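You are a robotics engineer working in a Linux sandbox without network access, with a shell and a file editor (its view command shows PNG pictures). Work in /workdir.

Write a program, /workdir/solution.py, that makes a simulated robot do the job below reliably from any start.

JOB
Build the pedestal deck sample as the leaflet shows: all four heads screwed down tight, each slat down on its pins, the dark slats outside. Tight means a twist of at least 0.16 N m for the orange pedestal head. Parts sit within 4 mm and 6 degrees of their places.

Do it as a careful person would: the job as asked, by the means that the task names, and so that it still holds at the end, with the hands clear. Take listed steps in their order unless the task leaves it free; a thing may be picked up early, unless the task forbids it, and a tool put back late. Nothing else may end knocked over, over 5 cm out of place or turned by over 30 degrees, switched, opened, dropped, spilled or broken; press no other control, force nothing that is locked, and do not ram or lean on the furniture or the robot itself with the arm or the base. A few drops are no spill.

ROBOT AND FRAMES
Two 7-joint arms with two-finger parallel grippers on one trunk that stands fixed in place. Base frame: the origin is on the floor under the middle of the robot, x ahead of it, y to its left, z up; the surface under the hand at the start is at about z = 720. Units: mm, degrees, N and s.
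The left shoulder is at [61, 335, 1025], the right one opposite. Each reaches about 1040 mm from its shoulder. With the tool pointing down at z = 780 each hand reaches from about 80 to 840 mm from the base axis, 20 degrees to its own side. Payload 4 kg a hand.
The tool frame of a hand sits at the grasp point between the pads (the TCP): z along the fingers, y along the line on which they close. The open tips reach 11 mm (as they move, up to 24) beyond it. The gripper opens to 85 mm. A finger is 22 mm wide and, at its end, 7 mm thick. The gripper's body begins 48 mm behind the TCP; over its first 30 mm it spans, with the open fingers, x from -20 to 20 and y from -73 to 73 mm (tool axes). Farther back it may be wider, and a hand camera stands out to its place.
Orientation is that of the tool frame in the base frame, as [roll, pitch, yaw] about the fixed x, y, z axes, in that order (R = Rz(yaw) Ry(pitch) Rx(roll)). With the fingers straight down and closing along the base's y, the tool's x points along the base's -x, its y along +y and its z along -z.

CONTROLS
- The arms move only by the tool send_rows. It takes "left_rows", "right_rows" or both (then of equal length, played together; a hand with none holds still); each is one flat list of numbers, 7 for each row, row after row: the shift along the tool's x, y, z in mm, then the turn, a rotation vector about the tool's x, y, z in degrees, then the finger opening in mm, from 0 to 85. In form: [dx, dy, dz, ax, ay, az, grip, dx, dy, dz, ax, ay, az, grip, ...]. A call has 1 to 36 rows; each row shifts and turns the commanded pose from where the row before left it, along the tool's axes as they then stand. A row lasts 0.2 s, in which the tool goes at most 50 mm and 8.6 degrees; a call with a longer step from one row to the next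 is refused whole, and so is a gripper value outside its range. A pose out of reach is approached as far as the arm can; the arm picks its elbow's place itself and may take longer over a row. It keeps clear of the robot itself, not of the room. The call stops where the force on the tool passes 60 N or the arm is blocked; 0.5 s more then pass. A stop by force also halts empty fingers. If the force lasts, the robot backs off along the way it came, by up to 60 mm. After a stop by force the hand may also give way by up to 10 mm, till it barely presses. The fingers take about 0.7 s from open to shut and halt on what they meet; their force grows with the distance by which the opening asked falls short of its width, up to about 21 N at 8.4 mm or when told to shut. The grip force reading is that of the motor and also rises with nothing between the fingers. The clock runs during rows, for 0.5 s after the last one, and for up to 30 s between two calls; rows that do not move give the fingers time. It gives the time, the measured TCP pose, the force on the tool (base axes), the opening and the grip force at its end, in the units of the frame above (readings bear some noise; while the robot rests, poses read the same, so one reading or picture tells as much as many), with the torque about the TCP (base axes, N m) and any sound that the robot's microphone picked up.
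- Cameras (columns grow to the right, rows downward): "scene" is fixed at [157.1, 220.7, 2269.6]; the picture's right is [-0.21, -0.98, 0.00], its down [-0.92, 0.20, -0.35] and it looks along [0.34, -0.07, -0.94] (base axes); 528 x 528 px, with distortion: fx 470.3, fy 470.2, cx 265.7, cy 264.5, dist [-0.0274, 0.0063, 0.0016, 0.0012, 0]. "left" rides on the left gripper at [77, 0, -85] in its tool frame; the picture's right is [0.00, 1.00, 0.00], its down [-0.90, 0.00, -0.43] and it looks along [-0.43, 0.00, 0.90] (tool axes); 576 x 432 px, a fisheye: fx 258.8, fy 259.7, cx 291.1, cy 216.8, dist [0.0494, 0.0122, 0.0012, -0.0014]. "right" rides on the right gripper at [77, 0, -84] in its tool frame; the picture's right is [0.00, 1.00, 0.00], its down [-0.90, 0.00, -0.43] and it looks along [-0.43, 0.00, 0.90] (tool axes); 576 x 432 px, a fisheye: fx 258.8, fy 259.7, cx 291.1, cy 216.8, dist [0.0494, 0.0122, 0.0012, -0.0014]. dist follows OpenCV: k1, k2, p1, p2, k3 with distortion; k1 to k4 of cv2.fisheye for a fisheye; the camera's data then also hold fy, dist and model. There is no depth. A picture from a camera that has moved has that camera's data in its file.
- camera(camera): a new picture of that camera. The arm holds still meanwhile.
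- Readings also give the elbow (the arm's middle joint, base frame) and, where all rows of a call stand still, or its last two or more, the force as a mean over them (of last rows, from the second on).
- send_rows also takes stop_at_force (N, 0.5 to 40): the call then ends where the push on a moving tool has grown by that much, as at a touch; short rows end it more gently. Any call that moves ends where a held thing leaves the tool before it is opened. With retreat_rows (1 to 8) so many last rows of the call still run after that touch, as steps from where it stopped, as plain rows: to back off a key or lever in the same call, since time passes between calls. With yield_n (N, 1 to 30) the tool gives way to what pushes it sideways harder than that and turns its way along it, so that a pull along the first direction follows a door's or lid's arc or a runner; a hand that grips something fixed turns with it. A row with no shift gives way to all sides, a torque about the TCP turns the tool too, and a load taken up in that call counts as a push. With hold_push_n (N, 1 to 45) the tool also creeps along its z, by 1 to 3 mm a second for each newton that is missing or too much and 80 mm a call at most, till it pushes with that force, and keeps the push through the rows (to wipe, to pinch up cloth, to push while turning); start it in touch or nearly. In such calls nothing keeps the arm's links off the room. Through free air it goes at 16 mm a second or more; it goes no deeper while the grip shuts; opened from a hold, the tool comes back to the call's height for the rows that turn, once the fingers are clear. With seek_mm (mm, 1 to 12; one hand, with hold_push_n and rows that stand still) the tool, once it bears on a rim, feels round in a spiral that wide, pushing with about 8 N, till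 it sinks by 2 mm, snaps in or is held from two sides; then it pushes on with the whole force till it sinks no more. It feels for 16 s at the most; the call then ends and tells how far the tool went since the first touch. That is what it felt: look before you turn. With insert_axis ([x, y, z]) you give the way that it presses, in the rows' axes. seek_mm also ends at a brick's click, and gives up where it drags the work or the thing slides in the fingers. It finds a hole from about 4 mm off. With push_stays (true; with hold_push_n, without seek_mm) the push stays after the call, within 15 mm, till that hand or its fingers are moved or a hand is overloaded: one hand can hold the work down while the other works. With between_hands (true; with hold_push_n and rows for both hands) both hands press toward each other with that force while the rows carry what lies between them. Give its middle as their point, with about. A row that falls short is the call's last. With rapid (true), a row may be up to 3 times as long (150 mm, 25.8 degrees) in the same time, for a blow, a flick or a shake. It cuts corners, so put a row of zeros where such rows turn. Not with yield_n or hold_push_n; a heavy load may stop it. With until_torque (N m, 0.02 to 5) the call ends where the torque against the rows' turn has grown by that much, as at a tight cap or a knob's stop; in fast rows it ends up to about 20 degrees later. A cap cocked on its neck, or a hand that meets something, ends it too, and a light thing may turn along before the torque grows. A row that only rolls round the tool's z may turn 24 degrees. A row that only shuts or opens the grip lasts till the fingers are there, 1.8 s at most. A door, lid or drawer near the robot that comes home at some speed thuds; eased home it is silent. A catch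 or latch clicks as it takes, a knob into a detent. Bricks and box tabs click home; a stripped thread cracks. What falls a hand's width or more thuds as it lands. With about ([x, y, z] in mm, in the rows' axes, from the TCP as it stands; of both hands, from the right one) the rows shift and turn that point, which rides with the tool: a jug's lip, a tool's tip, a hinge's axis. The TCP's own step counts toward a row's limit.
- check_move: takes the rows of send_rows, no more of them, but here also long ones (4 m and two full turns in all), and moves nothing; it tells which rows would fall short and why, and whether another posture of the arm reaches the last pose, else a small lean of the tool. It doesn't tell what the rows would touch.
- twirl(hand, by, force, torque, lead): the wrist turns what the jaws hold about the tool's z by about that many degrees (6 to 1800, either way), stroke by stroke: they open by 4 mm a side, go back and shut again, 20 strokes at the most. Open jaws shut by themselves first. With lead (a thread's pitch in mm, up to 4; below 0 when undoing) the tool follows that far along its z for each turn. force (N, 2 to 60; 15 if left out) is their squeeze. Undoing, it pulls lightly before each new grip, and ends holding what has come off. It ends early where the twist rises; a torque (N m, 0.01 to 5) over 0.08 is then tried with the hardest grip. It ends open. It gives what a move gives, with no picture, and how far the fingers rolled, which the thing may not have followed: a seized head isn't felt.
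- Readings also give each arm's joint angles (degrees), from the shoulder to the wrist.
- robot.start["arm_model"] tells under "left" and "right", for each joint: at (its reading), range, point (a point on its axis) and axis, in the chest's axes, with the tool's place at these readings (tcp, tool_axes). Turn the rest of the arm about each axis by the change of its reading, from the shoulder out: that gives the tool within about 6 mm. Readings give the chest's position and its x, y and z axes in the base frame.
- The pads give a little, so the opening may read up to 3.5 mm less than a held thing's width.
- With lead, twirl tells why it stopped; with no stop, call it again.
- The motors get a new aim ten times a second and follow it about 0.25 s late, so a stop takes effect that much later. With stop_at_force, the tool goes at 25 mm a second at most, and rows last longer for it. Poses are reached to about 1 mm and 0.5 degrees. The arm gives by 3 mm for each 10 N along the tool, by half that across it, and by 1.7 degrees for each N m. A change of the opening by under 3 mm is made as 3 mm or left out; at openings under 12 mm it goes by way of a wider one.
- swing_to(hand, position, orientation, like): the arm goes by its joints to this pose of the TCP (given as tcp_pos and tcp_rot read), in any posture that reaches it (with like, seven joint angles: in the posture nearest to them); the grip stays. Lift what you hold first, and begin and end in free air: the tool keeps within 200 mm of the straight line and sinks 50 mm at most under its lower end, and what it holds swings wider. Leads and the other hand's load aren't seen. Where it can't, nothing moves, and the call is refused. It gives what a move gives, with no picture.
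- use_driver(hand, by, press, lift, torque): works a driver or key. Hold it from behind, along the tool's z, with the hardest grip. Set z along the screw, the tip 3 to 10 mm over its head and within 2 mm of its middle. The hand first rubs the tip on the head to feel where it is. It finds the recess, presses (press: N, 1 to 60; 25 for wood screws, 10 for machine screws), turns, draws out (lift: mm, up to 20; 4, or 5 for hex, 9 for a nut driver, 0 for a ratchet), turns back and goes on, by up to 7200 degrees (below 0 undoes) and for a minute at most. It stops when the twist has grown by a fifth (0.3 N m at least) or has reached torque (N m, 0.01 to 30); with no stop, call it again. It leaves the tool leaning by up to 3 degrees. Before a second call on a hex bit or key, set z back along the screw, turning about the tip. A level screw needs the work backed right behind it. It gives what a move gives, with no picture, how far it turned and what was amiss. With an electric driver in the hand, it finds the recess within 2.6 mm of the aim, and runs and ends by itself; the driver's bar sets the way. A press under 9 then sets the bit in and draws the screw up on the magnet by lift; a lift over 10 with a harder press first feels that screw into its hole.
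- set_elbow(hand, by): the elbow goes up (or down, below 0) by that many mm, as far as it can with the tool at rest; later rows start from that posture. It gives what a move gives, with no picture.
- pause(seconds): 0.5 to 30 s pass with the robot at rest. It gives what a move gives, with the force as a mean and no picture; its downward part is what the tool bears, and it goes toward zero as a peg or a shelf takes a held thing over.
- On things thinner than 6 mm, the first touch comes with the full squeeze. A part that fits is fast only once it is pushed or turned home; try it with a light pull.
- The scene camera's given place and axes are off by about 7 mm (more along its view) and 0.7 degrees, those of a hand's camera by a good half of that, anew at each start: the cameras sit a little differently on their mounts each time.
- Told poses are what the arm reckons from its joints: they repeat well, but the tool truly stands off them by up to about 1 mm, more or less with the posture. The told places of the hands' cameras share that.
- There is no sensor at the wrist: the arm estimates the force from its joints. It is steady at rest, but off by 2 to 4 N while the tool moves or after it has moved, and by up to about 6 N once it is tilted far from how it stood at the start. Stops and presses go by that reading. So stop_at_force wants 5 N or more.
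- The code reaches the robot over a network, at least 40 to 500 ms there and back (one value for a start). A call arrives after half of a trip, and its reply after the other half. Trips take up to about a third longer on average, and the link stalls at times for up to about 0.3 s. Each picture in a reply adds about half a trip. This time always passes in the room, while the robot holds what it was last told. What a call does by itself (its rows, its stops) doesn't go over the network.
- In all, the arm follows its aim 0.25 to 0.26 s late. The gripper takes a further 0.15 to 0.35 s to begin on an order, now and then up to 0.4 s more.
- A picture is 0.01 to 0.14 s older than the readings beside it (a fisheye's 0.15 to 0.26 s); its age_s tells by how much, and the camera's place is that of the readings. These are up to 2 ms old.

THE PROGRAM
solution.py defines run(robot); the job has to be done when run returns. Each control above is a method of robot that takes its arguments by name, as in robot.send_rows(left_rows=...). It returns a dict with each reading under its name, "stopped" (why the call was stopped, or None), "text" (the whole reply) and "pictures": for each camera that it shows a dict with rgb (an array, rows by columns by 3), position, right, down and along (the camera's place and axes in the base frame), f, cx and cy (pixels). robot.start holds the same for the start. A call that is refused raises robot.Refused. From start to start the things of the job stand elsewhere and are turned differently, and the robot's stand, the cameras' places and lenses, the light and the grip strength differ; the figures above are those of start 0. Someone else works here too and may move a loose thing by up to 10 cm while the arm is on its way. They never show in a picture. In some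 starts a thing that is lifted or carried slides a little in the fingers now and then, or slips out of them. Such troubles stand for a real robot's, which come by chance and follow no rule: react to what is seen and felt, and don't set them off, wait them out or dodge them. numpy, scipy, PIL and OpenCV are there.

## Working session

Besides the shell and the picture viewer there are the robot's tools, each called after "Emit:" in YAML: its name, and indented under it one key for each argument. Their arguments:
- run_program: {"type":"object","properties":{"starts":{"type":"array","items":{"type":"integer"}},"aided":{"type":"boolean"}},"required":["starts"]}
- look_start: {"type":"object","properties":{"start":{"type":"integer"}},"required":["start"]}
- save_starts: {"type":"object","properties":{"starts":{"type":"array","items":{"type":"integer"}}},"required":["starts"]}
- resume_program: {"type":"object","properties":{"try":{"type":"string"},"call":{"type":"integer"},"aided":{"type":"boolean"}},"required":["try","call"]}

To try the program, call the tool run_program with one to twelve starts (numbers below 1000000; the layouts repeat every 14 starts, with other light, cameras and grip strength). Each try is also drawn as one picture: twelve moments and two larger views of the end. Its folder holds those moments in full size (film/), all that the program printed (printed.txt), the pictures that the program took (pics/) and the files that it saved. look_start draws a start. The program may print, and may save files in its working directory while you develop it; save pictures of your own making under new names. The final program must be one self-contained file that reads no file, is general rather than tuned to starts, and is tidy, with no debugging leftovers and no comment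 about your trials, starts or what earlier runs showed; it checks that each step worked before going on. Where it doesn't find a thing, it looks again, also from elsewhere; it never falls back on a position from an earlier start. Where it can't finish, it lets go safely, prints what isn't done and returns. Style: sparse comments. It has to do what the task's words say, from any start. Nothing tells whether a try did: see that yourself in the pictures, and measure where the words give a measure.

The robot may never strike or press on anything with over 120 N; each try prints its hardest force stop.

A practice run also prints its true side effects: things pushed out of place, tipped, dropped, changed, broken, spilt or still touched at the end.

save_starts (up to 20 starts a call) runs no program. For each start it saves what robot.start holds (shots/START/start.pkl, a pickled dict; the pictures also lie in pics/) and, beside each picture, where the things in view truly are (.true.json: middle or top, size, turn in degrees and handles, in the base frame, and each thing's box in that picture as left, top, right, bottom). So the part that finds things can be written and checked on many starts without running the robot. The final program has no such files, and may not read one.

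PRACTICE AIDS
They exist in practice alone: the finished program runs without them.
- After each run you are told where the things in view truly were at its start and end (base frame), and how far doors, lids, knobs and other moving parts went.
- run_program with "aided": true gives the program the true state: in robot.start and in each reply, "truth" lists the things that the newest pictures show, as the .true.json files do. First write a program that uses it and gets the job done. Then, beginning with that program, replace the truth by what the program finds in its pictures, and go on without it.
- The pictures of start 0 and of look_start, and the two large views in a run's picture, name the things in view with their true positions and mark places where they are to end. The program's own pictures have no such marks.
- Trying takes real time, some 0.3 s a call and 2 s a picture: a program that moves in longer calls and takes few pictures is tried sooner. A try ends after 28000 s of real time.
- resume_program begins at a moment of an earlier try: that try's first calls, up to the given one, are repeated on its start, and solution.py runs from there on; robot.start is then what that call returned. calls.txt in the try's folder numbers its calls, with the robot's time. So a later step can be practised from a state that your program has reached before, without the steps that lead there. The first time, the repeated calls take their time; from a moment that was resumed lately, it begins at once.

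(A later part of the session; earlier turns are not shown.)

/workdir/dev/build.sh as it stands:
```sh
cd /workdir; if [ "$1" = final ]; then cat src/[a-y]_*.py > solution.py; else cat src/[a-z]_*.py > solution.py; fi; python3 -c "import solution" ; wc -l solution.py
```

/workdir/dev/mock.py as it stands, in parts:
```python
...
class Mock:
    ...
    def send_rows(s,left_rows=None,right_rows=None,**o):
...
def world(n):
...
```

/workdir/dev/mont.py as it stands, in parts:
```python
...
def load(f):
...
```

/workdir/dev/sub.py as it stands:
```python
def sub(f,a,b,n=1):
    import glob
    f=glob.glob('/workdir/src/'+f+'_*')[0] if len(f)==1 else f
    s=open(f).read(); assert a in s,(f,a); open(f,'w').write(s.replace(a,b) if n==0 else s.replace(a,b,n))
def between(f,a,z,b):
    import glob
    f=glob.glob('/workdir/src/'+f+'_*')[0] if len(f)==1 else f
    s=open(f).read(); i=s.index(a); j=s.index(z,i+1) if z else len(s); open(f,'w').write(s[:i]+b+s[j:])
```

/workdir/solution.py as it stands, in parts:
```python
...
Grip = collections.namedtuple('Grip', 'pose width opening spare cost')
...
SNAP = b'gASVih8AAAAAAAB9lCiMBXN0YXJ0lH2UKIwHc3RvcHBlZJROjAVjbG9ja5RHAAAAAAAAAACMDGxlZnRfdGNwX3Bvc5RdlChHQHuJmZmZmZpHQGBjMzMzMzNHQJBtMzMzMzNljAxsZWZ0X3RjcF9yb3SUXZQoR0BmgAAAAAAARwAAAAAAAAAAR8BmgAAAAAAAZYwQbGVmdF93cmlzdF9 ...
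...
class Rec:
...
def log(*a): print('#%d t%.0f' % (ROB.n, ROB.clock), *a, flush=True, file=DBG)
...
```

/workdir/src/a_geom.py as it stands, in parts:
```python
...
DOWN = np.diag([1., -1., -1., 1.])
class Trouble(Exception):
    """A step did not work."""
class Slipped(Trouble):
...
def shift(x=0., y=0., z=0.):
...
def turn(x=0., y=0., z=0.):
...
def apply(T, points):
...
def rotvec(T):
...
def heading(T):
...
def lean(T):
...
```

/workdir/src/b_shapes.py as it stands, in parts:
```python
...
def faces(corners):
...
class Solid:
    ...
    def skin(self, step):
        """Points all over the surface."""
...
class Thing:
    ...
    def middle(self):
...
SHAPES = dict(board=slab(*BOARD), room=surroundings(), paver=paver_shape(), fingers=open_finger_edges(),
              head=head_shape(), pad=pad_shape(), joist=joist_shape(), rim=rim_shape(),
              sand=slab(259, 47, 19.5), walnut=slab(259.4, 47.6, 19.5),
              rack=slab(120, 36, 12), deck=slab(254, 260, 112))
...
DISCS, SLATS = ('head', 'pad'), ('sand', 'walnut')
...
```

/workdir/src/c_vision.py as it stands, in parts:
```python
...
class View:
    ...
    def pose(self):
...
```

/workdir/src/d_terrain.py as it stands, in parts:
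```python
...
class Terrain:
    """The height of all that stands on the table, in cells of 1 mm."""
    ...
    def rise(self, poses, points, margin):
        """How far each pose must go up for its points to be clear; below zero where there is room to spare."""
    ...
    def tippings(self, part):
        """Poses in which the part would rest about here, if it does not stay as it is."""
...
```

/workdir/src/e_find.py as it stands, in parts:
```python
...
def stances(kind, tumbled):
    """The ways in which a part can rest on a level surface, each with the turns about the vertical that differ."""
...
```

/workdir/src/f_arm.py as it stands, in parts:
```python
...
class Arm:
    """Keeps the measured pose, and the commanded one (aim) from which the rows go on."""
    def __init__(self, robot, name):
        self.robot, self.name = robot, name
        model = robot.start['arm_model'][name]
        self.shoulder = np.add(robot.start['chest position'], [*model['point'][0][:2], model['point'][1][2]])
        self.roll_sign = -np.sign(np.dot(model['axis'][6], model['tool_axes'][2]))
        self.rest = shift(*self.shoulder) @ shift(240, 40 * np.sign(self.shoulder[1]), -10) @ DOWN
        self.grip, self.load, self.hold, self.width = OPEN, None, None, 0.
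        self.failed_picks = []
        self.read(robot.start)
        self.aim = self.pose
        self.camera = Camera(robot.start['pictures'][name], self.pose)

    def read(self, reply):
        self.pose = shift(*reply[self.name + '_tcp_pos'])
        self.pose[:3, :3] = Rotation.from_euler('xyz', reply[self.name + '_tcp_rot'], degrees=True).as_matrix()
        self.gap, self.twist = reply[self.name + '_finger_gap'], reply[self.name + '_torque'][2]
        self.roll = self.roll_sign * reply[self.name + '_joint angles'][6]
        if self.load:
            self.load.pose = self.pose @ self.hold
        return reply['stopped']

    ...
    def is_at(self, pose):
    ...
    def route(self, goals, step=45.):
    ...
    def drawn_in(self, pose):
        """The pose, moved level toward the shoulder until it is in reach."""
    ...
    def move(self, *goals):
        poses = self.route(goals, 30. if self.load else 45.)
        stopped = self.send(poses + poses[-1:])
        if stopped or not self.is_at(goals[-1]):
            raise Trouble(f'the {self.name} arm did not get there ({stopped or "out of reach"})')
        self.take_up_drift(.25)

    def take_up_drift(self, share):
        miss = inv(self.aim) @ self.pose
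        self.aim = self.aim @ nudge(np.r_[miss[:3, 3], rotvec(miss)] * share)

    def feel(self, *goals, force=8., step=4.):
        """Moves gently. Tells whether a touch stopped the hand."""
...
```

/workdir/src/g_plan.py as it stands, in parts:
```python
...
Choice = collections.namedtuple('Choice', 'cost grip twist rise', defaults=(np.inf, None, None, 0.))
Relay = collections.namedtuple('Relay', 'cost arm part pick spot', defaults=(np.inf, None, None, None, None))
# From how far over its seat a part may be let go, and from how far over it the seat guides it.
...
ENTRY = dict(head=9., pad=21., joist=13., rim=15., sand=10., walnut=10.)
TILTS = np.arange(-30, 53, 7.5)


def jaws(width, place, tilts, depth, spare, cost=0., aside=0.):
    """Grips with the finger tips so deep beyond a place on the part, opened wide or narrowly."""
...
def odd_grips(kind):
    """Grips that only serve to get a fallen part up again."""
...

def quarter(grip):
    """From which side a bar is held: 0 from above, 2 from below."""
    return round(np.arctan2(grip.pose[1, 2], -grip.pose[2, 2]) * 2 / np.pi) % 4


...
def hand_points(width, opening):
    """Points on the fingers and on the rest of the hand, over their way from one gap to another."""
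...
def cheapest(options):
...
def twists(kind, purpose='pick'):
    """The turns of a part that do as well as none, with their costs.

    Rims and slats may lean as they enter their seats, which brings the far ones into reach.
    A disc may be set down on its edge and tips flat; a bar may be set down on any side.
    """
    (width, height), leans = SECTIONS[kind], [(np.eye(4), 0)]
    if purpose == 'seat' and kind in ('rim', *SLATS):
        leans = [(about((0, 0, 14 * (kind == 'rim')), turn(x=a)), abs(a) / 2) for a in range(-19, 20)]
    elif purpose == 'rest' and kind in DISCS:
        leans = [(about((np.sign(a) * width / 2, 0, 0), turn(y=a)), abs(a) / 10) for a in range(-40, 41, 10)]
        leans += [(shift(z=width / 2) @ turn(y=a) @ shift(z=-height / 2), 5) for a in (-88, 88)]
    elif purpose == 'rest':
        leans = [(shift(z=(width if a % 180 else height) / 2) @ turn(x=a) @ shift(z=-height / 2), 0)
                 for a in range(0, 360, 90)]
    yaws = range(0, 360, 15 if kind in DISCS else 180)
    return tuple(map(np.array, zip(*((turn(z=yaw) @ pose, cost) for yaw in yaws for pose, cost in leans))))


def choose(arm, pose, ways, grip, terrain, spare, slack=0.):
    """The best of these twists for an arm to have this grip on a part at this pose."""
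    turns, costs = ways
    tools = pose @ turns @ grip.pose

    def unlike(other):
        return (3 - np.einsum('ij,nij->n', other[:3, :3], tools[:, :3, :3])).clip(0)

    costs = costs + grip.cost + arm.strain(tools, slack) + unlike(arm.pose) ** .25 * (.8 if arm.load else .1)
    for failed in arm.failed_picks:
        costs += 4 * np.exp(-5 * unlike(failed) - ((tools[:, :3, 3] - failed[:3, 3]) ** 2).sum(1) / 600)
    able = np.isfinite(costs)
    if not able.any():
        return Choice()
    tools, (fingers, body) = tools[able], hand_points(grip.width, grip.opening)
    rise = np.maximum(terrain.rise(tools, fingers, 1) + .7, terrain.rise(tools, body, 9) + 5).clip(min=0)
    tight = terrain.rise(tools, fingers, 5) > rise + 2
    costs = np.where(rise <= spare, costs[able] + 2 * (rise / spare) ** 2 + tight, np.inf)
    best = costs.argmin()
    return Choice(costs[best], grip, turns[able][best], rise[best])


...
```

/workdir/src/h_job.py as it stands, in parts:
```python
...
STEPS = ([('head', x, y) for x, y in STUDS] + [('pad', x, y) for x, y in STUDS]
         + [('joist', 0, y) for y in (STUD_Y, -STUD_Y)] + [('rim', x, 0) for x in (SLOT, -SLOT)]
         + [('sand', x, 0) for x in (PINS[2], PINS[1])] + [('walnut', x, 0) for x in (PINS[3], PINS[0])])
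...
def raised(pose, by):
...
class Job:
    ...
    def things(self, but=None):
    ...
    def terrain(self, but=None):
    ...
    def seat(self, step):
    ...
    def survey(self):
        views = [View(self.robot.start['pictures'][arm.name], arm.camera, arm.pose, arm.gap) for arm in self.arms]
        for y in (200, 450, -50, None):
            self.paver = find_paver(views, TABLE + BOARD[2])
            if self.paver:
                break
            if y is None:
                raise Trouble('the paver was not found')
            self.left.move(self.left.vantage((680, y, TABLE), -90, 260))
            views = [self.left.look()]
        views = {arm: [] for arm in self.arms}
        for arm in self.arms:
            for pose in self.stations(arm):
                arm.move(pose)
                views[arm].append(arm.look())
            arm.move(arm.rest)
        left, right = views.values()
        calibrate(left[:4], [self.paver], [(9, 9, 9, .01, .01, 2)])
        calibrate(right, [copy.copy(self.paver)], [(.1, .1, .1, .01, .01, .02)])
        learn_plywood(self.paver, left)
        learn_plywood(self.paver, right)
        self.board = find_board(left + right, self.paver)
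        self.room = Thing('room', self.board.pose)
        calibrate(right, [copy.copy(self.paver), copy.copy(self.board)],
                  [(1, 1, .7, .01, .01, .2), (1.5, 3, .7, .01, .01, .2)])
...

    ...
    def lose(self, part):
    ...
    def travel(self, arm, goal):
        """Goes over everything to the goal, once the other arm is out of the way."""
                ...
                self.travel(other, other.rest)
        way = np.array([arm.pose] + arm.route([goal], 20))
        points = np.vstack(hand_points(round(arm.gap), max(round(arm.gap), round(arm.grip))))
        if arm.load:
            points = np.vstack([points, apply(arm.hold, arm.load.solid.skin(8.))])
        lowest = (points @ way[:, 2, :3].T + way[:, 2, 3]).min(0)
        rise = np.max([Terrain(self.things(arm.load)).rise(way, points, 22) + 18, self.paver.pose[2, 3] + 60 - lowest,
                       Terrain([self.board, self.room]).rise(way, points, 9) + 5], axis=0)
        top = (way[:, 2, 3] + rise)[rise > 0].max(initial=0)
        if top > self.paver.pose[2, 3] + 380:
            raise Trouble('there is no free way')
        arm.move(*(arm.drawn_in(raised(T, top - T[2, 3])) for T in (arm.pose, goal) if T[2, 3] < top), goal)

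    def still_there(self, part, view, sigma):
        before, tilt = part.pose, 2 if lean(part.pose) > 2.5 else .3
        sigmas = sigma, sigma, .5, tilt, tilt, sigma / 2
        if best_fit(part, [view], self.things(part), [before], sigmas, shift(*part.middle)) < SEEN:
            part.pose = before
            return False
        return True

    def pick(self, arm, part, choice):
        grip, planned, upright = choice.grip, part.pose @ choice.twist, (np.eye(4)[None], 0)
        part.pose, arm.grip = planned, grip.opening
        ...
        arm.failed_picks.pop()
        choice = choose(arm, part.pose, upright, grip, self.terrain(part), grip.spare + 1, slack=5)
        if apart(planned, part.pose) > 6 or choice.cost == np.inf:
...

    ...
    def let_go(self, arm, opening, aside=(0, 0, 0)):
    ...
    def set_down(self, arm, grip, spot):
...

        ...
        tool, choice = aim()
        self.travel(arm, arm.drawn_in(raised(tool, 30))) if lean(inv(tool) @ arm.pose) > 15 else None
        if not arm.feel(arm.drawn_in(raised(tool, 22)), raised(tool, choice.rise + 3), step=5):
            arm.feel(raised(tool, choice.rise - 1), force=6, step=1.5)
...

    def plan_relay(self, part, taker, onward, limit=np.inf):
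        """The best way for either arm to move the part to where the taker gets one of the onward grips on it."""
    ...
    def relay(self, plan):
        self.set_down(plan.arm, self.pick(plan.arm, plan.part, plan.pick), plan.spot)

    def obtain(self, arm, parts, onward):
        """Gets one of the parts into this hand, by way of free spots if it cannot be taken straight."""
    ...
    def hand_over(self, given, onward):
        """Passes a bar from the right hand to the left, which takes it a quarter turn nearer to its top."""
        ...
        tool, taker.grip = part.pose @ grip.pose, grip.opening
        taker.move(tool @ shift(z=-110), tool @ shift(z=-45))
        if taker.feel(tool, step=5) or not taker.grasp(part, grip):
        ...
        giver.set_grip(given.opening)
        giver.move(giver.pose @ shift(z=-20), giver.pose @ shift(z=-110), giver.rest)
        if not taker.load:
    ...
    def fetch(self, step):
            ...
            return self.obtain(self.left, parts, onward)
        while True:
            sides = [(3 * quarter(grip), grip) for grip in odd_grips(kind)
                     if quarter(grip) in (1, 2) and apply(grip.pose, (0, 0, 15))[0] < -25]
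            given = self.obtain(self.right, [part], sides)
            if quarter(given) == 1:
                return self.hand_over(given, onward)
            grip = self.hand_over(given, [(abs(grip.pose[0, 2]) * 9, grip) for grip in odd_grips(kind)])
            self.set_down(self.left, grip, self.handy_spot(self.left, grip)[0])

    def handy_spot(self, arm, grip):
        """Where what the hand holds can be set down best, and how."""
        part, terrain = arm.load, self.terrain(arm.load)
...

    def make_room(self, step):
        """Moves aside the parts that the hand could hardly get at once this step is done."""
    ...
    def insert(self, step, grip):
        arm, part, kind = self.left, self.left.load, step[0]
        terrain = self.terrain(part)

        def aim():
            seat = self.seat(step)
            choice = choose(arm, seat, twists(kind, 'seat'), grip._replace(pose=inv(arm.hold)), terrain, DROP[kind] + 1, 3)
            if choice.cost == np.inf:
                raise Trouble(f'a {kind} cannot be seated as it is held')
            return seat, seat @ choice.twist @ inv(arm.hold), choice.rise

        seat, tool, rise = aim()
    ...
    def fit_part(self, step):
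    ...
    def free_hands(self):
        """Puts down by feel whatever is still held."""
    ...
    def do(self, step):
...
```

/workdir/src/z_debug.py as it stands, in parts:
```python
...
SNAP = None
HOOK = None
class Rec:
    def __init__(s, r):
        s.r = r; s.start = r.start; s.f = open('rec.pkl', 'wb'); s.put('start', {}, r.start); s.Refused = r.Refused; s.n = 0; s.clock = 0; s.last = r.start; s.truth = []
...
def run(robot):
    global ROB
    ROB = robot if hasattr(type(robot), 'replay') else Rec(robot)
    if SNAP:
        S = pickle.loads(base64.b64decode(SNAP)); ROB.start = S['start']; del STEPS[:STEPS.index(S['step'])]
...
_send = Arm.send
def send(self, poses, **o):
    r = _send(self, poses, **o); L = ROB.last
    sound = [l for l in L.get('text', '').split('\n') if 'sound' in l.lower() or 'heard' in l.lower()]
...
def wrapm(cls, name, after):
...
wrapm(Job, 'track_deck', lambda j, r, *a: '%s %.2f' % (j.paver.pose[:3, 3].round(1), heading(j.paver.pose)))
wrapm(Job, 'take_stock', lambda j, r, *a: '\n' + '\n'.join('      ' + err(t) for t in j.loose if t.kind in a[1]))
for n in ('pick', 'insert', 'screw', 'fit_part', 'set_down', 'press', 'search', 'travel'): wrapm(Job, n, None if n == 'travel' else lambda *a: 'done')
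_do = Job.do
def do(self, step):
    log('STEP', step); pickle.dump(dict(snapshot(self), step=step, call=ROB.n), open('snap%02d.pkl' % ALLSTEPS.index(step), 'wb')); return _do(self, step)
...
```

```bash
        if stalls < 2 or high > 2.2 or beside > 3:
            raise Trouble('a head is not screwed down')
        head.pose = self.paver.pose @ shift(*step[1:], HEAD_TIGHT)

    # ------------------------------------------------------------ the whole

    def free_hands(self):
        """Puts down by feel whatever is still held."""
        for arm in self.arms:
            if part := arm.load:
                grip = Grip(inv(arm.hold), round(arm.gap), round(arm.gap) + 14, 0, 0)
                spot, choice = self.handy_spot(arm, grip)
                tool = spot @ choice.twist @ grip.pose
                self.travel(arm, arm.drawn_in(raised(tool, 40)))
                arm.feel(raised(tool, choice.rise - 2), force=6, step=2.5)
                self.lose(part)
                self.let_go(arm, grip.opening)

    def do(self, step):
        for _ in range(10):
            try:
                self.free_hands()
                while self.lost:
                    part = self.lost.pop()
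                    self.search(part.kind, part.middle)
                if step not in self.placed:
                    if not any(part.kind == step[0] for part in self.loose):
                        self.search(step[0])
                    if not any(part.kind == step[0] for part in self.loose):
                        print(f'No {step[0]} was found.')
                        break
                    self.make_room(step)
                    self.fit_part(step)
                if step[0] == 'head':
                    self.screw(step)
                return True
            except (Trouble, self.robot.Refused) as trouble:
                print(f'Trying again: {trouble}.')
                if isinstance(trouble, Slipped):
                    self.lose(trouble.part)
        return False


def run(robot):
    job, todo = Job(robot), list(STEPS)
    job.survey()
    while todo and job.do(todo[0]):
        todo.pop(0)
    job.free_hands()
    for arm in job.arms:
        job.travel(arm, arm.rest)
    print('Not done: ' + ', '.join(kind for kind, _, _ in todo) if todo else 'The deck sample is built.')
E
python3 - <<'E'
exec(open('/workdir/dev/sub.py').read())
f='/workdir/dev/mock.py'
sub(f,"            if 'until_torque' in o:\n                s.turn+=np.linalg.norm(r[3:6])\n                if s.turn>1075: s.r['stopped']='torque'; s.turn=0; break\n",
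"            if 'until_torque' in o:\n                s.turn+=np.linalg.norm(r[3:6])\n                if s.turn>1075: s.r['stopped']='torque'; break\n        if 'stop_at_force' in o: s.turn=0\n")
sub(f,"_pick=Job.pick\n","_g=Arm.grasp\ndef grasp(self,part,grip):\n    self.robot.width=grip.width; return _g(self,part,grip)\nArm.grasp=grasp\n_pr=Job.press\nJob.press=lambda *a:(_pr(*a),0)[1]\n_ho=Job.hand_over\nJob.hand_over=lambda *a:(print(' HAND',end=''),_ho(*a))[1]\nJob.search=lambda *a:None\n_pick=Job.pick\n")
E
cd /workdir; python3 dev/mock.py 0 1 2 3 4 5 6
```

```text
0 Lhe15/0 Rhe0/0>(668,-143) Lhe15/0 Rhe7/0>(668,-143) Lhe15/0 Rhe14/0 lean10>(668,-143) Lhe15/0 Lpa0/1 Rpa0/1>(594,-143) Lpa7/3 Rpa0/1>(594,-143) Lpa0/1 Rpa4/3 lean10>(594,-144) Lpa0/1 Ljo0/0 Ljo8/0 Lri8/0 lean7 Lri7/0 Lwa8/0>(594,-107) Lsa0/0 Lsa0/0 Lwa0/0 lean1 Lwa0/0 | clock 996 pics 89 reach 727 roll 100 cpu 15
1 Lhe7/0 Lhe11/0 Lhe12/0 Lhe23/0 Rpa0/1>(644,-143) Lpa8/3 Rpa0/1>(644,-143) Lpa15/3 Rpa15/3>(644,-143) Lpa8/3 Rpa11/4>(644,-143) Lpa8/3 Ljo15/2 Ljo15/0 Lri15/0 lean15 Lri23/0 Lsa15/0 Lwa0/0>(626,616) Lsa0/0 Lwa0/0 lean10 Lwa0/0 | clock 978 pics 83 reach 727 roll 112 cpu 17
2 Lhe0/0 Lhe7/0 Lhe23/0 Rhe0/0>(576,-143) Lhe0/0 Lpa15/3 Rpa0/1>(594,-143) Lpa7/3 Rpa8/3>(594,-143) Lpa0/1 Rpa7/3>(594,-143) Lpa0/1 Ljo0/0 Ljo7/0 Lri7/0 lean7 Lri8/0 Lwa7/0>(594,-107) Lsa0/0 Lsa0/0 Lwa0/0 lean1 Lwa0/0 | clock 943 pics 83 reach 727 roll 100 cpu 15
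3 Lhe0/0 Lhe15/0 Lhe22/0 Lhe22/0 Rpa0/1>(594,-143) Lpa0/1 Rpa0/1>(594,-143) Lpa7/3 Rpa7/3>(594,-143) Lpa0/1 Rpa7/3>(594,-143) Lpa0/1 Ljo0/0 Ljo8/0 Lri8/0 lean7 Lri8/0 Lwa7/0>(594,-107) Lsa0/0 Lsa0/0 Lwa0/0 lean1 Lwa0/0 | clock 946 pics 83 reach 727 roll 100 cpu 17
4 Lhe15/0 Rhe0/0>(631,-71) Lhe7/0 Rhe0/0>(631,-71) Lhe0/0 Rhe15/0>(631,-71) Lhe0/0 Lpa0/1 Rpa0/1>(594,-125) Lpa0/1 Rpa0/1>(594,-125) Lpa0/1 Rpa18/0 lean10>(632,-71) Lpa0/1 Ljo7/0 Ljo0/5 Lri7/0 lean7 Lri8/0 Lwa8/0>(594,-107) Lsa0/0 Lsa0/0 Lwa0/0 lean1 Lwa0/0 | clock 992 pics 89 reach 727 roll 100 cpu 19
5 Lhe15/0 Lhe23/0 Rhe0/0>(631,-143) Lhe8/0 Rhe14/0 lean10>(632,-143) Lhe8/0 Lpa0/1 Lpa15/3 Rpa0/1>(594,-143) Lpa0/1 Rpa0/1>(594,-143) Lpa0/1 Ljo8/0 Ljo7/0 Lri7/0 lean7 Lri7/0 Lsa0/0 Lwa0/0>(631,616) Lsa0/0 Lwa0/0 lean1 Lwa0/0 | clock 942 pics 83 reach 727 roll 100 cpu 13
6 Lhe0/0 Lhe7/0 Lhe15/0 Rhe0/0>(594,-143) Lhe7/0 Rpa0/1>(594,-143) Lpa0/1 Rpa0/1>(594,-143) Lpa7/3 Rpa10/0 lean10>(594,-144) Lpa0/1 Rpa23/0 lean20>(596,-142) Lpa0/1 Ljo0/0 Ljo7/0 Lri7/0 lean7 Lri7/0 Lwa7/0>(594,-107) Lsa0/0 Lsa0/0 Lwa0/0 lean1 Lwa0/0 | clock 968 pics 86 reach 727 roll 100 cpu 16
```

```bash
cd /workdir; python3 - <<'E'
exec(open('/workdir/dev/sub.py').read())
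sub('g',"turn(y=a)), abs(a) / 10) for a in range(-40, 41, 10)]","turn(y=a)), bool(a) + abs(a) / 10) for a in range(-40, 41, 10)]")
sub('g',"shift(z=-height / 2), 5) for a in (-88, 88)]","shift(z=-height / 2), 12) for a in (-88, 88)]")
E
cat > dev/mock2.py <<'E'
import sys; args=sys.argv[1:]; __name__='m'; exec(open('dev/mock.py').read())
def staged(n,k):
    r,job=world(n)
    for st in STEPS[:k]:
        p=next(p for p in job.loose if p.kind==st[0]); job.loose.remove(p); p.pose=job.seat(st)@shift(z=-12*(st[0]=='head')); job.placed[st]=p
    return r,job
kind=args[0]
for seed in range(int(args[1]),int(args[2])):
    rng=np.random.default_rng(seed); k=rng.choice([i for i,s in enumerate(STEPS) if s[0]==kind]); r,job=staged(seed%14,k)
    p=next(p for p in job.loose if p.kind==kind); ter=Terrain(job.things(p)); st=list(stances(kind,True)); S=st[rng.integers(1,len(st))][0]
    u=rng.random(); xy=u*p.pose[:2,3]+(1-u)*job.seat(STEPS[k])[:2,3]+rng.normal(0,20,2)
    p.pose=shift(*xy,731)@turn(z=rng.random()*360 if kind in DISCS else rng.normal(0,25)+180*rng.integers(2))@S
    p.pose=raised(p.pose,ter.rise(p.pose[None],p.solid.skin(4.),0)[0]); p.pose=(ter.tippings(p)+[p.pose])[0] if p.pose[2,3]-S[2,3]>744 else p.pose
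    job.strays.append(p); t=time.time(); print(seed,'mid',(p.middle-job.paver.pose[:3,3]).round(),'lean %.0f yaw %.0f'%(lean(p.pose),heading(p.pose)),end=':')
    try: job.fit_part(STEPS[k])
    except Trouble as e: print(' FAIL',e,end='')
    print(' | clock %.0f reach %.0f roll %.0f cpu %.0f'%(r.clock,r.maxreach,r.maxroll,time.time()-t),flush=True)
E
python3 dev/mock2.py head 0 16 > /tmp/o1 2>&1 & python3 dev/mock2.py rim 0 14; wait; cat /tmp/o1
```

```text
0 mid [-76. 150.  25.] lean 90 yaw 174: Lri20/2 lean90>(618,-125) Rri0/0 HAND | clock 79 reach 634 roll 72 cpu 2
1 mid [ -7. 454.  47.] lean 146 yaw -161: Lri41/0 lean180 Rri0/0 HAND FAIL there is no place to set a rim down | clock 65 reach 676 roll 41 cpu 1
2 mid [-94. 115.  87.] lean 114 yaw -139: Rri27/0 HAND | clock 54 reach 727 roll 71 cpu 1
3 mid [-83. 119.  87.] lean 63 yaw -10: Lri28/1 lean90>(615,-119) Rri0/0 HAND | clock 78 reach 713 roll 81 cpu 1
4 mid [-33. 294.  42.] lean 180 yaw -41: Lri0/0 lean180 Rri0/0 HAND lean90>(631,-58) Rri0/0 HAND | clock 115 reach 720 roll 71 cpu 2
5 mid [-43. 453.  28.] lean 71 yaw 17: FAIL there is no free way | clock 11 reach 577 roll 0 cpu 1
6 mid [ 17. 171.  40.] lean 141 yaw -156: Lri51/6 lean90>(576,-94) Rri0/0 HAND lean6 | clock 79 reach 727 roll 96 cpu 1
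7 mid [-35. 476.  19.] lean 69 yaw -3: FAIL no way was found to take a rim | clock 11 reach 588 roll 0 cpu 1
8 mid [-48. 536.  13.] lean 90 yaw -58: Lri8/1 FAIL there is no free way | clock 21 reach 709 roll 93 cpu 1
9 mid [ 42. 158.  72.] lean 102 yaw -129: Lri23/0 lean90>(631,-94) Rri0/0 HAND lean6 | clock 78 reach 727 roll 96 cpu 1
10 mid [-110.  120.   65.] lean 154 yaw -7: Rri46/0 HAND lean90>(613,-113) Rri0/0 HAND | clock 92 reach 714 roll 78 cpu 2
11 mid [ 72. 242.  25.] lean 90 yaw -7: Lri0/0 lean90>(574,-95) Lri0/0 lean90>(594,-131) Rri0/0 HAND lean6 | clock 102 reach 727 roll 99 cpu 2
12 mid [-10. 535.  12.] lean 84 yaw 40: Lri9/3 lean90>(574,-95) Lri0/0 lean90>(594,-131) Rri0/0 HAND | clock 105 reach 727 roll 104 cpu 1
13 mid [-14. 472.  39.] lean 168 yaw -148: Lri16/0 lean180 Rri0/0 HAND lean90>(631,-58) Rri0/0 HAND | clock 117 reach 720 roll 71 cpu 2
0 mid [  -3. -207.   56.] lean 90 yaw -13: Lhe30/3 lean30 Lhe15/0 | clock 52 reach 697 roll 94 cpu 2
1 mid [-138. -372.   30.] lean 139 yaw 112: Rhe19/0 lean88 Rhe18/0 lean40 Lhe15/0 | clock 74 reach 697 roll 15 cpu 2
2 mid [ -28. -277.   55.] lean 84 yaw -150: Lhe54/0 | clock 34 reach 705 roll 55 cpu 1
3 mid [ -32. -176.   46.] lean 36 yaw 26: Lhe22/0 | clock 31 reach 708 roll 43 cpu 0
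4 mid [  85. -117.   75.] lean 64 yaw -141: Lhe34/0 | clock 32 reach 665 roll 56 cpu 1
5 mid [  33. -419.   38.] lean 139 yaw 19: Rhe9/5 lean88 Lhe38/0 | clock 63 reach 691 roll 132 cpu 1
6 mid [  12. -242.   55.] lean 119 yaw -162: Rhe40/0 lean40 Lhe7/0 | clock 58 reach 690 roll 55 cpu 1
7 mid [  68. -410.   30.] lean 139 yaw 108: Lhe49/4 lean88 Rhe18/0 lean40 Lhe7/0 | clock 83 reach 705 roll 95 cpu 2
8 mid [ -54. -317.   26.] lean 90 yaw -47: Lhe47/0 | clock 36 reach 687 roll 73 cpu 2
9 mid [ -29. -169.   30.] lean 139 yaw -102: Rhe51/3 lean40 Lhe7/0 | clock 58 reach 690 roll 59 cpu 1
10 mid [ -79. -175.   57.] lean 135 yaw 176: Rhe45/0 lean40 Lhe7/0 | clock 58 reach 681 roll 59 cpu 1
11 mid [ -27. -127.   42.] lean 100 yaw 50: Rhe28/4 lean40 Lhe0/0 | clock 58 reach 708 roll 49 cpu 1
12 mid [  39. -287.   30.] lean 39 yaw -179: Rhe16/0>(594,-143) Lhe7/0 | clock 57 reach 698 roll 80 cpu 2
13 mid [-104. -512.   33.] lean 139 yaw 28: Rhe19/0 lean88 Rhe36/0>(594,-143) Lhe7/0 | clock 83 reach 699 roll 127 cpu 2
14 mid [  55. -152.   47.] lean 121 yaw -163: Rhe41/0 lean40 Lhe15/0 | clock 60 reach 695 roll 71 cpu 1
15 mid [ -87. -353.   30.] lean 139 yaw -154: Lhe49/0 lean40 Lhe7/0 | clock 56 reach 720 roll 93 cpu 1
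```

```bash
cd /workdir; python3 - <<'E'
exec(open('/workdir/dev/sub.py').read())
sub('g','''def quarter(grip):''','''def grips_as_it_lies(part):
    """Grips from straight above on a part that offers no pair of faces."""
    skin, found = apply(part.pose, part.solid.skin(3.)), []
    places = grid(range(0, 360, 15), [0]) if part.kind in DISCS else grid((0, 180), (-50, 0, 50))
    for yaw, x in places:
        frame = shift(*part.middle) @ turn(z=heading(part.pose) + yaw) @ shift(x)
        points = apply(inv(frame), skin)
        points = points[np.abs(points[:, 0]) < 8]
        if len(points):
            a, b = (points[side * points[:, 1] > (side * points[:, 1]).max() - 1.5].mean(0) for side in (-1, 1))
            width, skew = round(np.ptp(points[:, 1])), np.linalg.norm((b - a)[::2])
            if skew < .5 * width < 35:
                found += jaws(width, inv(part.pose) @ frame @ shift(*(a + b) / 2), (-20, 0, 20, 40), 8, 7, skew / 5)
    return found


def quarter(grip):''')
sub('g','''def choose(arm,''','''def twists_as_held(kind, grip):
    """Ways to set a part down however it is held."""
    turns = []
    for yaw, tilt in grid(range(0, 360, 30 if kind in DISCS else 180), (0, 15, 30)):
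        pose = turn(z=yaw) @ DOWN @ turn(y=tilt) @ inv(grip.pose)
        corners = apply(pose, SHAPES[kind].corners)
        turns.append(shift(*-(corners.min(0) + corners.max(0))[:2] / 2, -corners[:, 2].min()) @ pose)
    return np.array(turns), 15.


def choose(arm,''')
between('h','''        while True:
            sides''','    def make_room','''        sides = [(3 * quarter(grip), grip) for grip in odd_grips(kind)
                 if quarter(grip) in (1, 2) and apply(grip.pose, (0, 0, 15))[0] < -25]
        while quarter(given := self.obtain(self.right, [part], sides)) == 2:
            spots = list(self.spots(part, self.arms)[0])
            grip = self.hand_over(given, [(self.place(self.left, part, grip, spots, terrain).cost, grip)
                                          for grip in odd_grips(kind) if quarter(grip) == 1])
            self.set_down(self.left, grip, self.place(self.left, part, grip, spots, terrain).spot)
        return self.hand_over(given, onward)

''')
between('h','    def free_hands','    def do(','''    def free_hands(self):
        """Puts down by feel whatever is still held."""
        for arm in self.arms:
            if part := arm.load:
                grip = Grip(inv(arm.hold), round(arm.gap), min(round(arm.gap) + 14, 85), 0, 0)
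                place = self.place(arm, part, grip, self.spots(part, {arm, self.left})[0], self.terrain(part))
                if place.cost == np.inf:
                    raise Trouble(f'there is no place to set a {part.kind} down')
                tool = place.spot @ place.way.twist @ grip.pose
                self.travel(arm, arm.drawn_in(raised(tool, 40)))
                arm.feel(raised(tool, place.way.rise - 2), force=6, step=2.5)
                self.lose(part)
                self.let_go(arm, grip.opening)

''')
sub('h','''    def plan_relay(''','''    @staticmethod
    def place(arm, part, grip, spots, terrain):
        """The best of the spots to set down a part that is held by this grip."""
        return cheapest(Relay(extra + way.cost, arm, part, way, spot) for extra, spot in spots
                        for ways in (twists(part.kind, 'rest'), twists_as_held(part.kind, grip))
                        for way in [choose(arm, spot, ways, grip, terrain, 8)])

    def plan_relay(''')
sub('g',"'cost arm part pick spot'","'cost arm part way spot'")
sub('h',"plan.pick), plan.spot)","plan.way), plan.spot)")
sub('h','''        self.lose(part)
        raise Trouble(f'no way was found to take a {part.kind}')
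''','''        terrain = self.terrain(part)
        plan = cheapest(Relay(way.cost, hand, part, way) for grip in grips_as_it_lies(part) for hand in self.arms
                        for way in [choose(hand, part.pose, AS_IT_IS, grip, terrain, grip.spare)])
        if plan.cost < np.inf:
            self.pick(plan.arm, part, plan.way)
        else:
            self.lose(part)
        raise Trouble(f'a {part.kind} lies awkwardly')
''')
sub('g',"TILTS = np.arange(-30, 53, 7.5)\n","TILTS = np.arange(-30, 53, 7.5)\nAS_IT_IS = np.eye(4)[None], 0.\n")
sub('h',"grip, planned, upright = choice.grip, part.pose @ choice.twist, (np.eye(4)[None], 0)","grip, planned = choice.grip, part.pose @ choice.twist")
sub('h',"part.pose, upright, grip,","part.pose, AS_IT_IS, grip,")
between('h',"        way = np.array([arm.pose] + arm.route([goal], 20))","    def still_there",'''        points = np.vstack(hand_points(round(arm.gap), max(round(arm.gap), round(arm.grip))))
        if arm.load:
            points = np.vstack([points, apply(arm.hold, arm.load.solid.skin(8.))])
        things, room, floor = Terrain(self.things(arm.load)), Terrain([self.board, self.room]), self.paver.pose[2, 3]
        open_air = apply(self.board.pose, (-110, 0, 200))
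        open_air[1] = np.clip((arm.pose[1, 3] + goal[1, 3]) / 2, open_air[1] - 400, open_air[1] + 200)
        for stops in ([], [shift(*open_air - T[:3, 3]) @ T for T in (arm.pose, goal)]):
            way = np.array([arm.pose] + arm.route(stops + [goal], 20))
            lowest = (points @ way[:, 2, :3].T + way[:, 2, 3]).min(0)
            rise = np.maximum(things.rise(way, points, 22) + 18, floor + 60 - lowest)
            if not stops:
                rise = np.maximum(rise, room.rise(way, points, 9) + 5)
            top = (way[:, 2, 3] + rise)[rise > 0].max(initial=0)
            if top < floor + 330:
                break
        ends = [[arm.drawn_in(raised(T, top - T[2, 3]))] * int(T[2, 3] < top) for T in (arm.pose, goal)]
        arm.move(*ends[0], *(arm.drawn_in(raised(T, max(top - T[2, 3], 0))) for T in stops), *ends[1], goal)

''')
sub('h',"        self.travel(arm, arm.drawn_in(raised(tool, 30))) if lean(inv(tool) @ arm.pose) > 15 else None\n","")
# posture reset
sub('f',"        self.failed_picks = []\n","        self.failed_picks, self.posture, self.tangled = [], None, False\n")
sub('f',"        self.roll = self.roll_sign * reply[self.name + '_joint angles'][6]\n","        self.joints = list(reply[self.name + '_joint angles'])\n        self.roll = self.roll_sign * self.joints[6]\n")
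sub('f',"""        if stopped or not self.is_at(goals[-1]):
""","""        if stopped or not self.is_at(goals[-1]):
            self.tangled = True
""")
sub('f',"""    def take_up_drift(""","""    def untangle(self):
        \"\"\"Lifts the hand and goes by the joints to the usual posture at rest.\"\"\"
        self.tangled = False
        self.send(self.route([self.drawn_in(shift(z=max(self.rest[2, 3] - self.pose[2, 3], 0)) @ self.pose)], 25))
        angles = Rotation.from_matrix(self.rest[:3, :3]).as_euler('xyz', degrees=True)
        self.read(self.robot.swing_to(hand=self.name, position=self.rest[:3, 3].tolist(),
                                      orientation=angles.tolist(), like=self.posture))
        self.aim = self.pose

    def take_up_drift(""")
sub('h',"            arm.move(arm.rest)\n","            arm.move(arm.rest)\n            arm.posture = arm.joints\n")
sub('h',"""        for arm in self.arms:
            if part := arm.load:""","""        for arm in self.arms:
            if arm.tangled:
                arm.untangle()
        for arm in self.arms:
            if part := arm.load:""")
sub('z',"for t in j.loose if t.kind in a[1]))","for t in j.loose if t.kind == a[1]))")
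sub('z',"for n in ('pick', 'insert', 'screw', 'fit_part', 'set_down', 'press', 'search', 'travel')","wrapm(Job, 'press', lambda j, r, *a: '%.1f' % r); wrapm(Job, 'find_deck', lambda j, r, *a: '%s %.2f' % (j.paver.pose[:3, 3].round(1), heading(j.paver.pose))); wrapm(Arm, 'untangle', lambda a, r: a.joints)\nfor n in ('pick', 'insert', 'screw', 'fit_part', 'set_down', 'search', 'travel', 'hand_over')")
sub('z',"""def send(self, poses, **o):
""","""INJECT = {}; LEFT = 0; COUNT = None; LIMIT = 2300
def send(self, poses, **o):
    global COUNT, LEFT
    if ROB.clock > LIMIT: raise RuntimeError('time')
    if self.load and COUNT is not None:
        if COUNT < len(poses):
            way = [self.aim, *poses[:COUNT + 3]][:37]; part = self.load; k = COUNT; COUNT = None; LEFT -= 1
            rows = [round(float(v), 5) for i, (a, b) in enumerate(zip(way, way[1:])) for T in [inv(a) @ b] for v in (*T[:3, 3], *rotvec(T), 0 if i < k else self.width + 6)]
            self.read(ROB.send_rows(**{self.name + '_rows': rows}, **o)); self.aim = self.pose; self.load = None; self.grip = round(self.width + 6)
            log('INJECTED', part.kind, part.middle.round()); raise Slipped(part)
        COUNT -= len(poses)
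""")
sub('z',"_do = Job.do\n","""_grasp = Arm.grasp
def grasp(self, part, grip):
    global COUNT
    two = self.name == 'left' and self.pose[2, 3] > 830 and abs(self.pose[2, 1]) > .6
    r = _grasp(self, part, grip); log('  grasp', self.name, r, 'gap', self.gap, 'of', grip.width, 'tilt %.0f' % (180 - lean(self.pose)))
    COUNT = int(RNG.integers(6, 24 if part.kind in DISCS else 36)) if LEFT > 0 and not two else None
    return r
Arm.grasp = grasp
_do = Job.do
""")
sub('z',"def do(self, step):\n","def do(self, step):\n    global LEFT, COUNT\n    LEFT = INJECT.get(step[0], 0); COUNT = None\n")
sub('z',"    global ROB\n    ROB = robot if hasattr(type(robot), 'replay') else Rec(robot)\n","    global ROB, RNG\n    ROB = robot if hasattr(type(robot), 'replay') else Rec(robot)\n    RNG = np.random.default_rng(int(abs(robot.start['pictures']['left']['cx'] * 1000 + robot.start['left_tcp_pos'][0] * 10)) if not SNAP else 1)\n    if MODES: INJECT.update(MODES[RNG.integers(len(MODES))]); print('practice drops', INJECT)\n")
sub('z',"HOOK = None\n","HOOK = None\nMODES = []\n")
E
python3 dev/mock2.py head 16 30 > /tmp/o1 2>&1 & python3 dev/mock2.py rim 0 9; python3 dev/mock2.py joist 0 8;python3 dev/mock2.py sand 0 6; python3 dev/mock2.py pad 0 5; wait; cat /tmp/o1
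```

```text
0 mid [-76. 150.  25.] lean 90 yaw 174: Lri20/2 lean90>(618,-125) Rri0/0 HAND | clock 79 reach 634 roll 72 cpu 2
1 mid [ -7. 454.  47.] lean 146 yaw -161: Lri41/0 lean180 Rri0/0 HAND lean90>(663,-40) Rri0/0 HAND lean15 | clock 120 reach 727 roll 100 cpu 2
2 mid [-94. 115.  87.] lean 114 yaw -139: Rri27/0 HAND | clock 54 reach 727 roll 71 cpu 1
3 mid [-83. 119.  87.] lean 63 yaw -10: Lri28/1 lean90>(615,-119) Rri0/0 HAND | clock 78 reach 713 roll 81 cpu 1
4 mid [-33. 294.  42.] lean 180 yaw -41: Lri0/0 lean180 Rri0/0 HAND lean90>(594,-40) Rri0/0 HAND | clock 115 reach 711 roll 71 cpu 3
5 mid [-43. 453.  28.] lean 71 yaw 17: Lri21/1 lean90>(574,-95) Lri0/0 lean90>(594,-131) Rri0/0 HAND | clock 104 reach 727 roll 99 cpu 2
6 mid [ 17. 171.  40.] lean 141 yaw -156: Lri51/6 lean90>(576,-94) Rri0/0 HAND lean6 | clock 79 reach 727 roll 96 cpu 1
7 mid [-35. 476.  19.] lean 69 yaw -3: FAIL a rim lies awkwardly | clock 11 reach 588 roll 0 cpu 1
8 mid [-48. 536.  13.] lean 90 yaw -58: Lri8/1 lean90>(615,-119) Rri0/0 HAND | clock 84 reach 717 roll 114 cpu 1
0 mid [   9. -128.   55.] lean 145 yaw 175: Rjo30/0 HAND lean90 Rjo0/0 HAND | clock 87 reach 727 roll 38 cpu 2
1 mid [   8. -213.   38.] lean 169 yaw -158: Rjo11/0 HAND lean90 Rjo0/0 HAND | clock 89 reach 714 roll 30 cpu 2
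2 mid [ -13. -184.   49.] lean 76 yaw -137: Rjo15/0 HAND FAIL a joist cannot be handed over | clock 25 reach 722 roll 26 cpu 0
3 mid [   5. -136.   51.] lean 90 yaw -11: Ljo3/0 lean90 Rjo0/0 HAND | clock 76 reach 727 roll 90 cpu 1
4 mid [  41. -124.   55.] lean 102 yaw -25: Ljo12/0 lean90 Rjo0/0 HAND | clock 72 reach 727 roll 44 cpu 1
5 mid [ -17. -212.   25.] lean 180 yaw 28: Rjo0/0 HAND lean90 Rjo0/0 HAND | clock 89 reach 735 roll 90 cpu 2
6 mid [-56. -10.  37.] lean 180 yaw -155: Rjo0/1 HAND lean90 Rjo0/0 HAND | clock 88 reach 735 roll 36 cpu 2
7 mid [ -19. -254.   25.] lean 180 yaw -11: Rjo0/0 HAND lean90 Rjo0/0 HAND | clock 88 reach 735 roll 90 cpu 2
0 mid [-10. 119. 129.] lean 90 yaw 168: Lsa33/0 lean90 Rsa0/0 HAND | clock 81 reach 727 roll 76 cpu 2
1 mid [ -6. 235.  27.] lean 163 yaw -167: Lsa17/0 lean180 Rsa0/0 HAND lean90 Rsa0/0 HAND | clock 127 reach 727 roll 96 cpu 2
2 mid [-31.  81. 134.] lean 90 yaw 45: Lsa0/0 lean90 Lsa0/0 lean90 Rsa0/0 HAND | clock 104 reach 717 roll 99 cpu 2
3 mid [-15.  92. 134.] lean 126 yaw -12: Rsa41/0 HAND lean9 | clock 65 reach 728 roll 120 cpu 1
4 mid [ 13. 236.  40.] lean 104 yaw 140: Lsa15/0 lean90 Rsa0/0 HAND | clock 82 reach 727 roll 76 cpu 1
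5 mid [-22. 360.  42.] lean 126 yaw -152: Lsa36/0 lean90 Rsa0/0 HAND | clock 84 reach 727 roll 76 cpu 1
0 mid [ -63. -214.   33.] lean 112 yaw 45: Rpa2/7 lean88 Lpa50/5 | clock 62 reach 678 roll 140 cpu 1
1 mid [  40. -579.   22.] lean 90 yaw 112: Rpa31/6 lean40 Lpa15/3 | clock 58 reach 720 roll 14 cpu 1
2 mid [  -9. -241.   52.] lean 90 yaw 57: Rpa30/0 lean30 Lpa0/1 | clock 57 reach 726 roll 70 cpu 3
3 mid [  -1. -184.   52.] lean 90 yaw 34: Rpa33/0 lean30 Lpa0/1 | clock 58 reach 726 roll 65 cpu 2
4 mid [   8. -159.   34.] lean 101 yaw 50: Lpa0/3 FAIL a pad lies awkwardly | clock 21 reach 718 roll 44 cpu 0
16 mid [ -23. -122.   42.] lean 64 yaw -139: Lhe34/0 | clock 32 reach 661 roll 56 cpu 1
17 mid [-77. -40.  42.] lean 128 yaw 77: Rhe15/0 lean88 Rhe36/0>(594,-143) Lhe8/0 | clock 86 reach 707 roll 124 cpu 2
18 mid [  56. -445.   26.] lean 90 yaw -11: Rhe30/0 lean30 Lhe0/0 | clock 58 reach 706 roll 93 cpu 2
19 mid [  59. -514.   26.] lean 90 yaw 112: Rhe18/0 lean40 Lhe8/0 | clock 57 reach 724 roll 26 cpu 1
20 mid [  -4. -194.   57.] lean 60 yaw 152: Lhe31/0 | clock 33 reach 713 roll 58 cpu 1
21 mid [ -81. -197.   57.] lean 117 yaw -133: Rhe37/0 lean40 Lhe7/0 | clock 58 reach 690 roll 66 cpu 1
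22 mid [-101. -185.   57.] lean 90 yaw -15: Lhe46/0 | clock 34 reach 572 roll 81 cpu 2
23 mid [ -50. -224.   41.] lean 50 yaw 124: Lhe22/0 | clock 33 reach 697 roll 59 cpu 0
24 mid [  10. -187.   63.] lean 82 yaw 60: Lhe52/0 | clock 34 reach 711 roll 88 cpu 2
25 mid [-63.  39.  42.] lean 116 yaw -4: Lhe36/0 lean40 Lhe7/0 | clock 53 reach 680 roll 60 cpu 1
26 mid [ -21. -133.   38.] lean 90 yaw -67: Lhe52/0 | clock 38 reach 681 roll 123 cpu 1
27 mid [ 4. -2. 42.] lean 139 yaw -25: Rhe49/0 lean40 Lhe7/0 | clock 61 reach 681 roll 72 cpu 1
28 mid [  82. -294.   37.] lean 139 yaw 18: Rhe51/0 lean40 Lhe15/0 | clock 60 reach 707 roll 77 cpu 1
29 mid [ -59. -243.   57.] lean 65 yaw 41: Rhe23/0>(644,-143) Lhe7/0 | clock 57 reach 719 roll 40 cpu 2
```

```bash
cd /workdir; python3 - <<'E'
exec(open('/workdir/dev/sub.py').read())
sub('h',"if quarter(grip) in (1, 2) and apply(grip.pose, (0, 0, 15))[0] < -25]","if quarter(grip) in (1, 2) and grip.pose[0, 3] < -25 and -.1 < grip.pose[0, 2] < .5]")
sub('h',"taker.move(tool @ shift(z=-110), tool @ shift(z=-45))","taker.move(taker.drawn_in(tool @ shift(z=-100)), tool @ shift(z=-45))")
sub('h',"giver.move(giver.pose @ shift(z=-20), giver.pose @ shift(z=-110), giver.rest)","giver.move(*(giver.drawn_in(giver.pose @ shift(z=-by)) for by in (15, 35, 100)), giver.rest)")
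E
sh dev/build.sh; NEW=1 python3 dev/rp.py 012_start0 2>&1 | grep -v "^#[0-9]* t[0-9]*     [lr]" | tail -12 | cut -c1-200; python3 dev/mock2.py joist 2 3; python3 dev/mock.py 7 8 9 10 > /tmp/o1 & python3 dev/mock.py 11 12 13; wait; cat /tmp/o1
```

```text
1690 solution.py
#30 t68   still_there merit 0.78 moved [-0.1  0.1  0.1] [ 0.  -0.1  0. ]; head at [ 591.2 -238.1  756.3] yaw -45.0 lean 0.1 | err [ 0.2 -0.1 -0.7] yaw 0.0 tilt 0
#31 t71   grasp left True gap 53.6 of 53 tilt 15
#32 t72   pick done
#34 t78   measure_hold merit 0.79 moved [ 0.3 -0.3  0.3] [ 0.1 -0.5  0. ]; head at [739.1 268.5 823.8] yaw -45.0 lean 0.5 | err [ 0.1  0.5 -0.2] yaw 0.0 tilt 0
#34 t78   track_deck [687.9 182.6 731.1] 0.18
#38 t87   insert done
#39 t87   track_deck [687.8 182.7 731.3] 0.27
#39 t87   inspect [-0.8  0.4] merit 0.85 moved [ 0.2 -0.  -0.6] [-0.1  0.   0.1]; head at [739.9 267.8 793.5] yaw 0.3 lean 0.1 | err [-0.1 -0.2 -0.5] yaw 0.0 tilt 0
#39 t87   fit_part done
#74 t209 !! screw the left arm did not get there (out of reach)
Trying again: the left arm did not get there (out of reach).
diverged at 76
2 mid [ -13. -184.   49.] lean 76 yaw -137: Rjo21/0 HAND | clock 49 reach 727 roll 28 cpu 1
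11 Lhe0/0 Lhe15/0 Lhe23/0 Rhe7/0>(594,-143) Lhe7/0 Rpa0/1>(594,-143) Lpa0/1 Rpa0/1>(594,-143) Lpa7/3 Rpa7/3>(594,-143) Lpa0/1 Rpa10/0>(594,-143) Lpa0/1 Ljo0/0 Ljo7/0 Lri7/0 lean7 Lri7/0 Lwa7/0>(594,-107) Lsa0/0 Lsa0/0 Lwa0/0 lean1 Lwa0/0 | clock 970 pics 86 reach 727 roll 100 cpu 17
12 Lhe0/0 Lhe8/0 Lhe23/0 Lhe22/0 Rpa0/1>(594,-143) Lpa0/1 Rpa0/1>(594,-143) Lpa7/3 Rpa7/2>(594,-143) Lpa0/1 Rpa21/1>(594,-143) Lpa0/1 Ljo8/0 Ljo25/0 Lri8/0 lean7 Lri7/0 Lwa7/0>(594,-107) Lsa0/0 Lsa0/0 Lwa0/0 lean1 Lwa0/0 | clock 945 pics 83 reach 727 roll 100 cpu 16
13 Lhe0/0 Lhe8/0 Rhe0/0>(594,-143) Lhe7/0 Rhe15/0>(594,-143) Lhe7/0 Lpa0/1 Lpa23/3 Rpa16/2>(594,-143) Lpa0/1 Rpa32/1 lean20>(595,-144) Lpa0/1 Ljo7/0 Ljo7/0 Lri7/0 lean7 Lwa15/0>(594,-107) Lri7/0 Lsa0/0 Lsa0/0 Lwa0/0 lean1 Lwa0/0 | clock 941 pics 83 reach 727 roll 100 cpu 9
7 Lhe0/0 Lhe15/0 Rhe0/0>(594,-143) Lhe7/0 Rhe8/0>(594,-143) Lhe7/0 Rpa0/1>(594,-143) Lpa0/1 Rpa0/1>(594,-143) Lpa7/3 Rpa0/1>(594,-143) Lpa0/1 Rpa7/2>(594,-143) Lpa0/1 Ljo0/0 Ljo8/0 Lri8/0 lean7 Lri7/0 Lwa7/0>(594,-107) Lsa0/0 Lsa0/0 Lwa0/0 lean1 Lwa0/0 | clock 991 pics 89 reach 727 roll 100 cpu 16
8 Lhe0/0 Lhe7/0 Lhe22/0 Lhe23/0 Rpa0/1>(594,-143) Lpa0/1 Rpa0/1>(594,-143) Lpa7/3 Rpa8/3>(594,-143) Lpa0/1 Rpa8/3>(594,-143) Lpa0/1 Ljo0/0 Ljo8/0 Lri8/0 lean7 Lri7/0 Lwa7/0>(594,-107) Lsa0/0 Lsa0/0 Lwa0/0 lean1 Lwa0/0 | clock 947 pics 83 reach 727 roll 100 cpu 16
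9 Lhe0/0 Lhe15/0 Lhe22/0 Rhe0/0>(594,-143) Lhe7/0 Lpa15/3 Rpa0/1>(594,-143) Lpa7/3 Rpa7/3>(594,-143) Lpa0/1 Rpa6/5>(594,-143) Lpa0/1 Ljo7/0 Ljo22/0 Lri15/0 lean6 Lri7/0 Lwa7/0>(594,-107) Lsa0/0 Lsa0/0 Lwa0/0 lean1 Lwa0/0 | clock 944 pics 83 reach 727 roll 100 cpu 11
10 Lhe0/0 Lhe15/0 Rhe0/0>(594,-143) Lhe7/0 Rhe7/0>(594,-143) Lhe7/0 Lpa8/3 Rpa0/1>(594,-143) Lpa7/3 Rpa0/1>(594,-143) Lpa0/1 Rpa11/5>(594,-143) Lpa0/1 Ljo0/0 Ljo8/0 Lri8/0 lean7 Lri8/0 Lwa7/0>(594,-107) Lsa0/0 Lsa0/0 Lwa0/0 lean1 Lwa0/0 | clock 968 pics 86 reach 727 roll 100 cpu 14
```

```bash
cd /workdir; sh dev/build.sh; cat >> solution.py <<'E'
MODES += [dict(head=2, pad=2), dict(head=2, pad=2), dict(joist=1, rim=1, sand=1, walnut=1), dict(rim=1, sand=1, walnut=1), dict(sand=2, walnut=2)]; LIMIT = 2000
E
python3 -c "import solution"
```

```text
1690 solution.py
```

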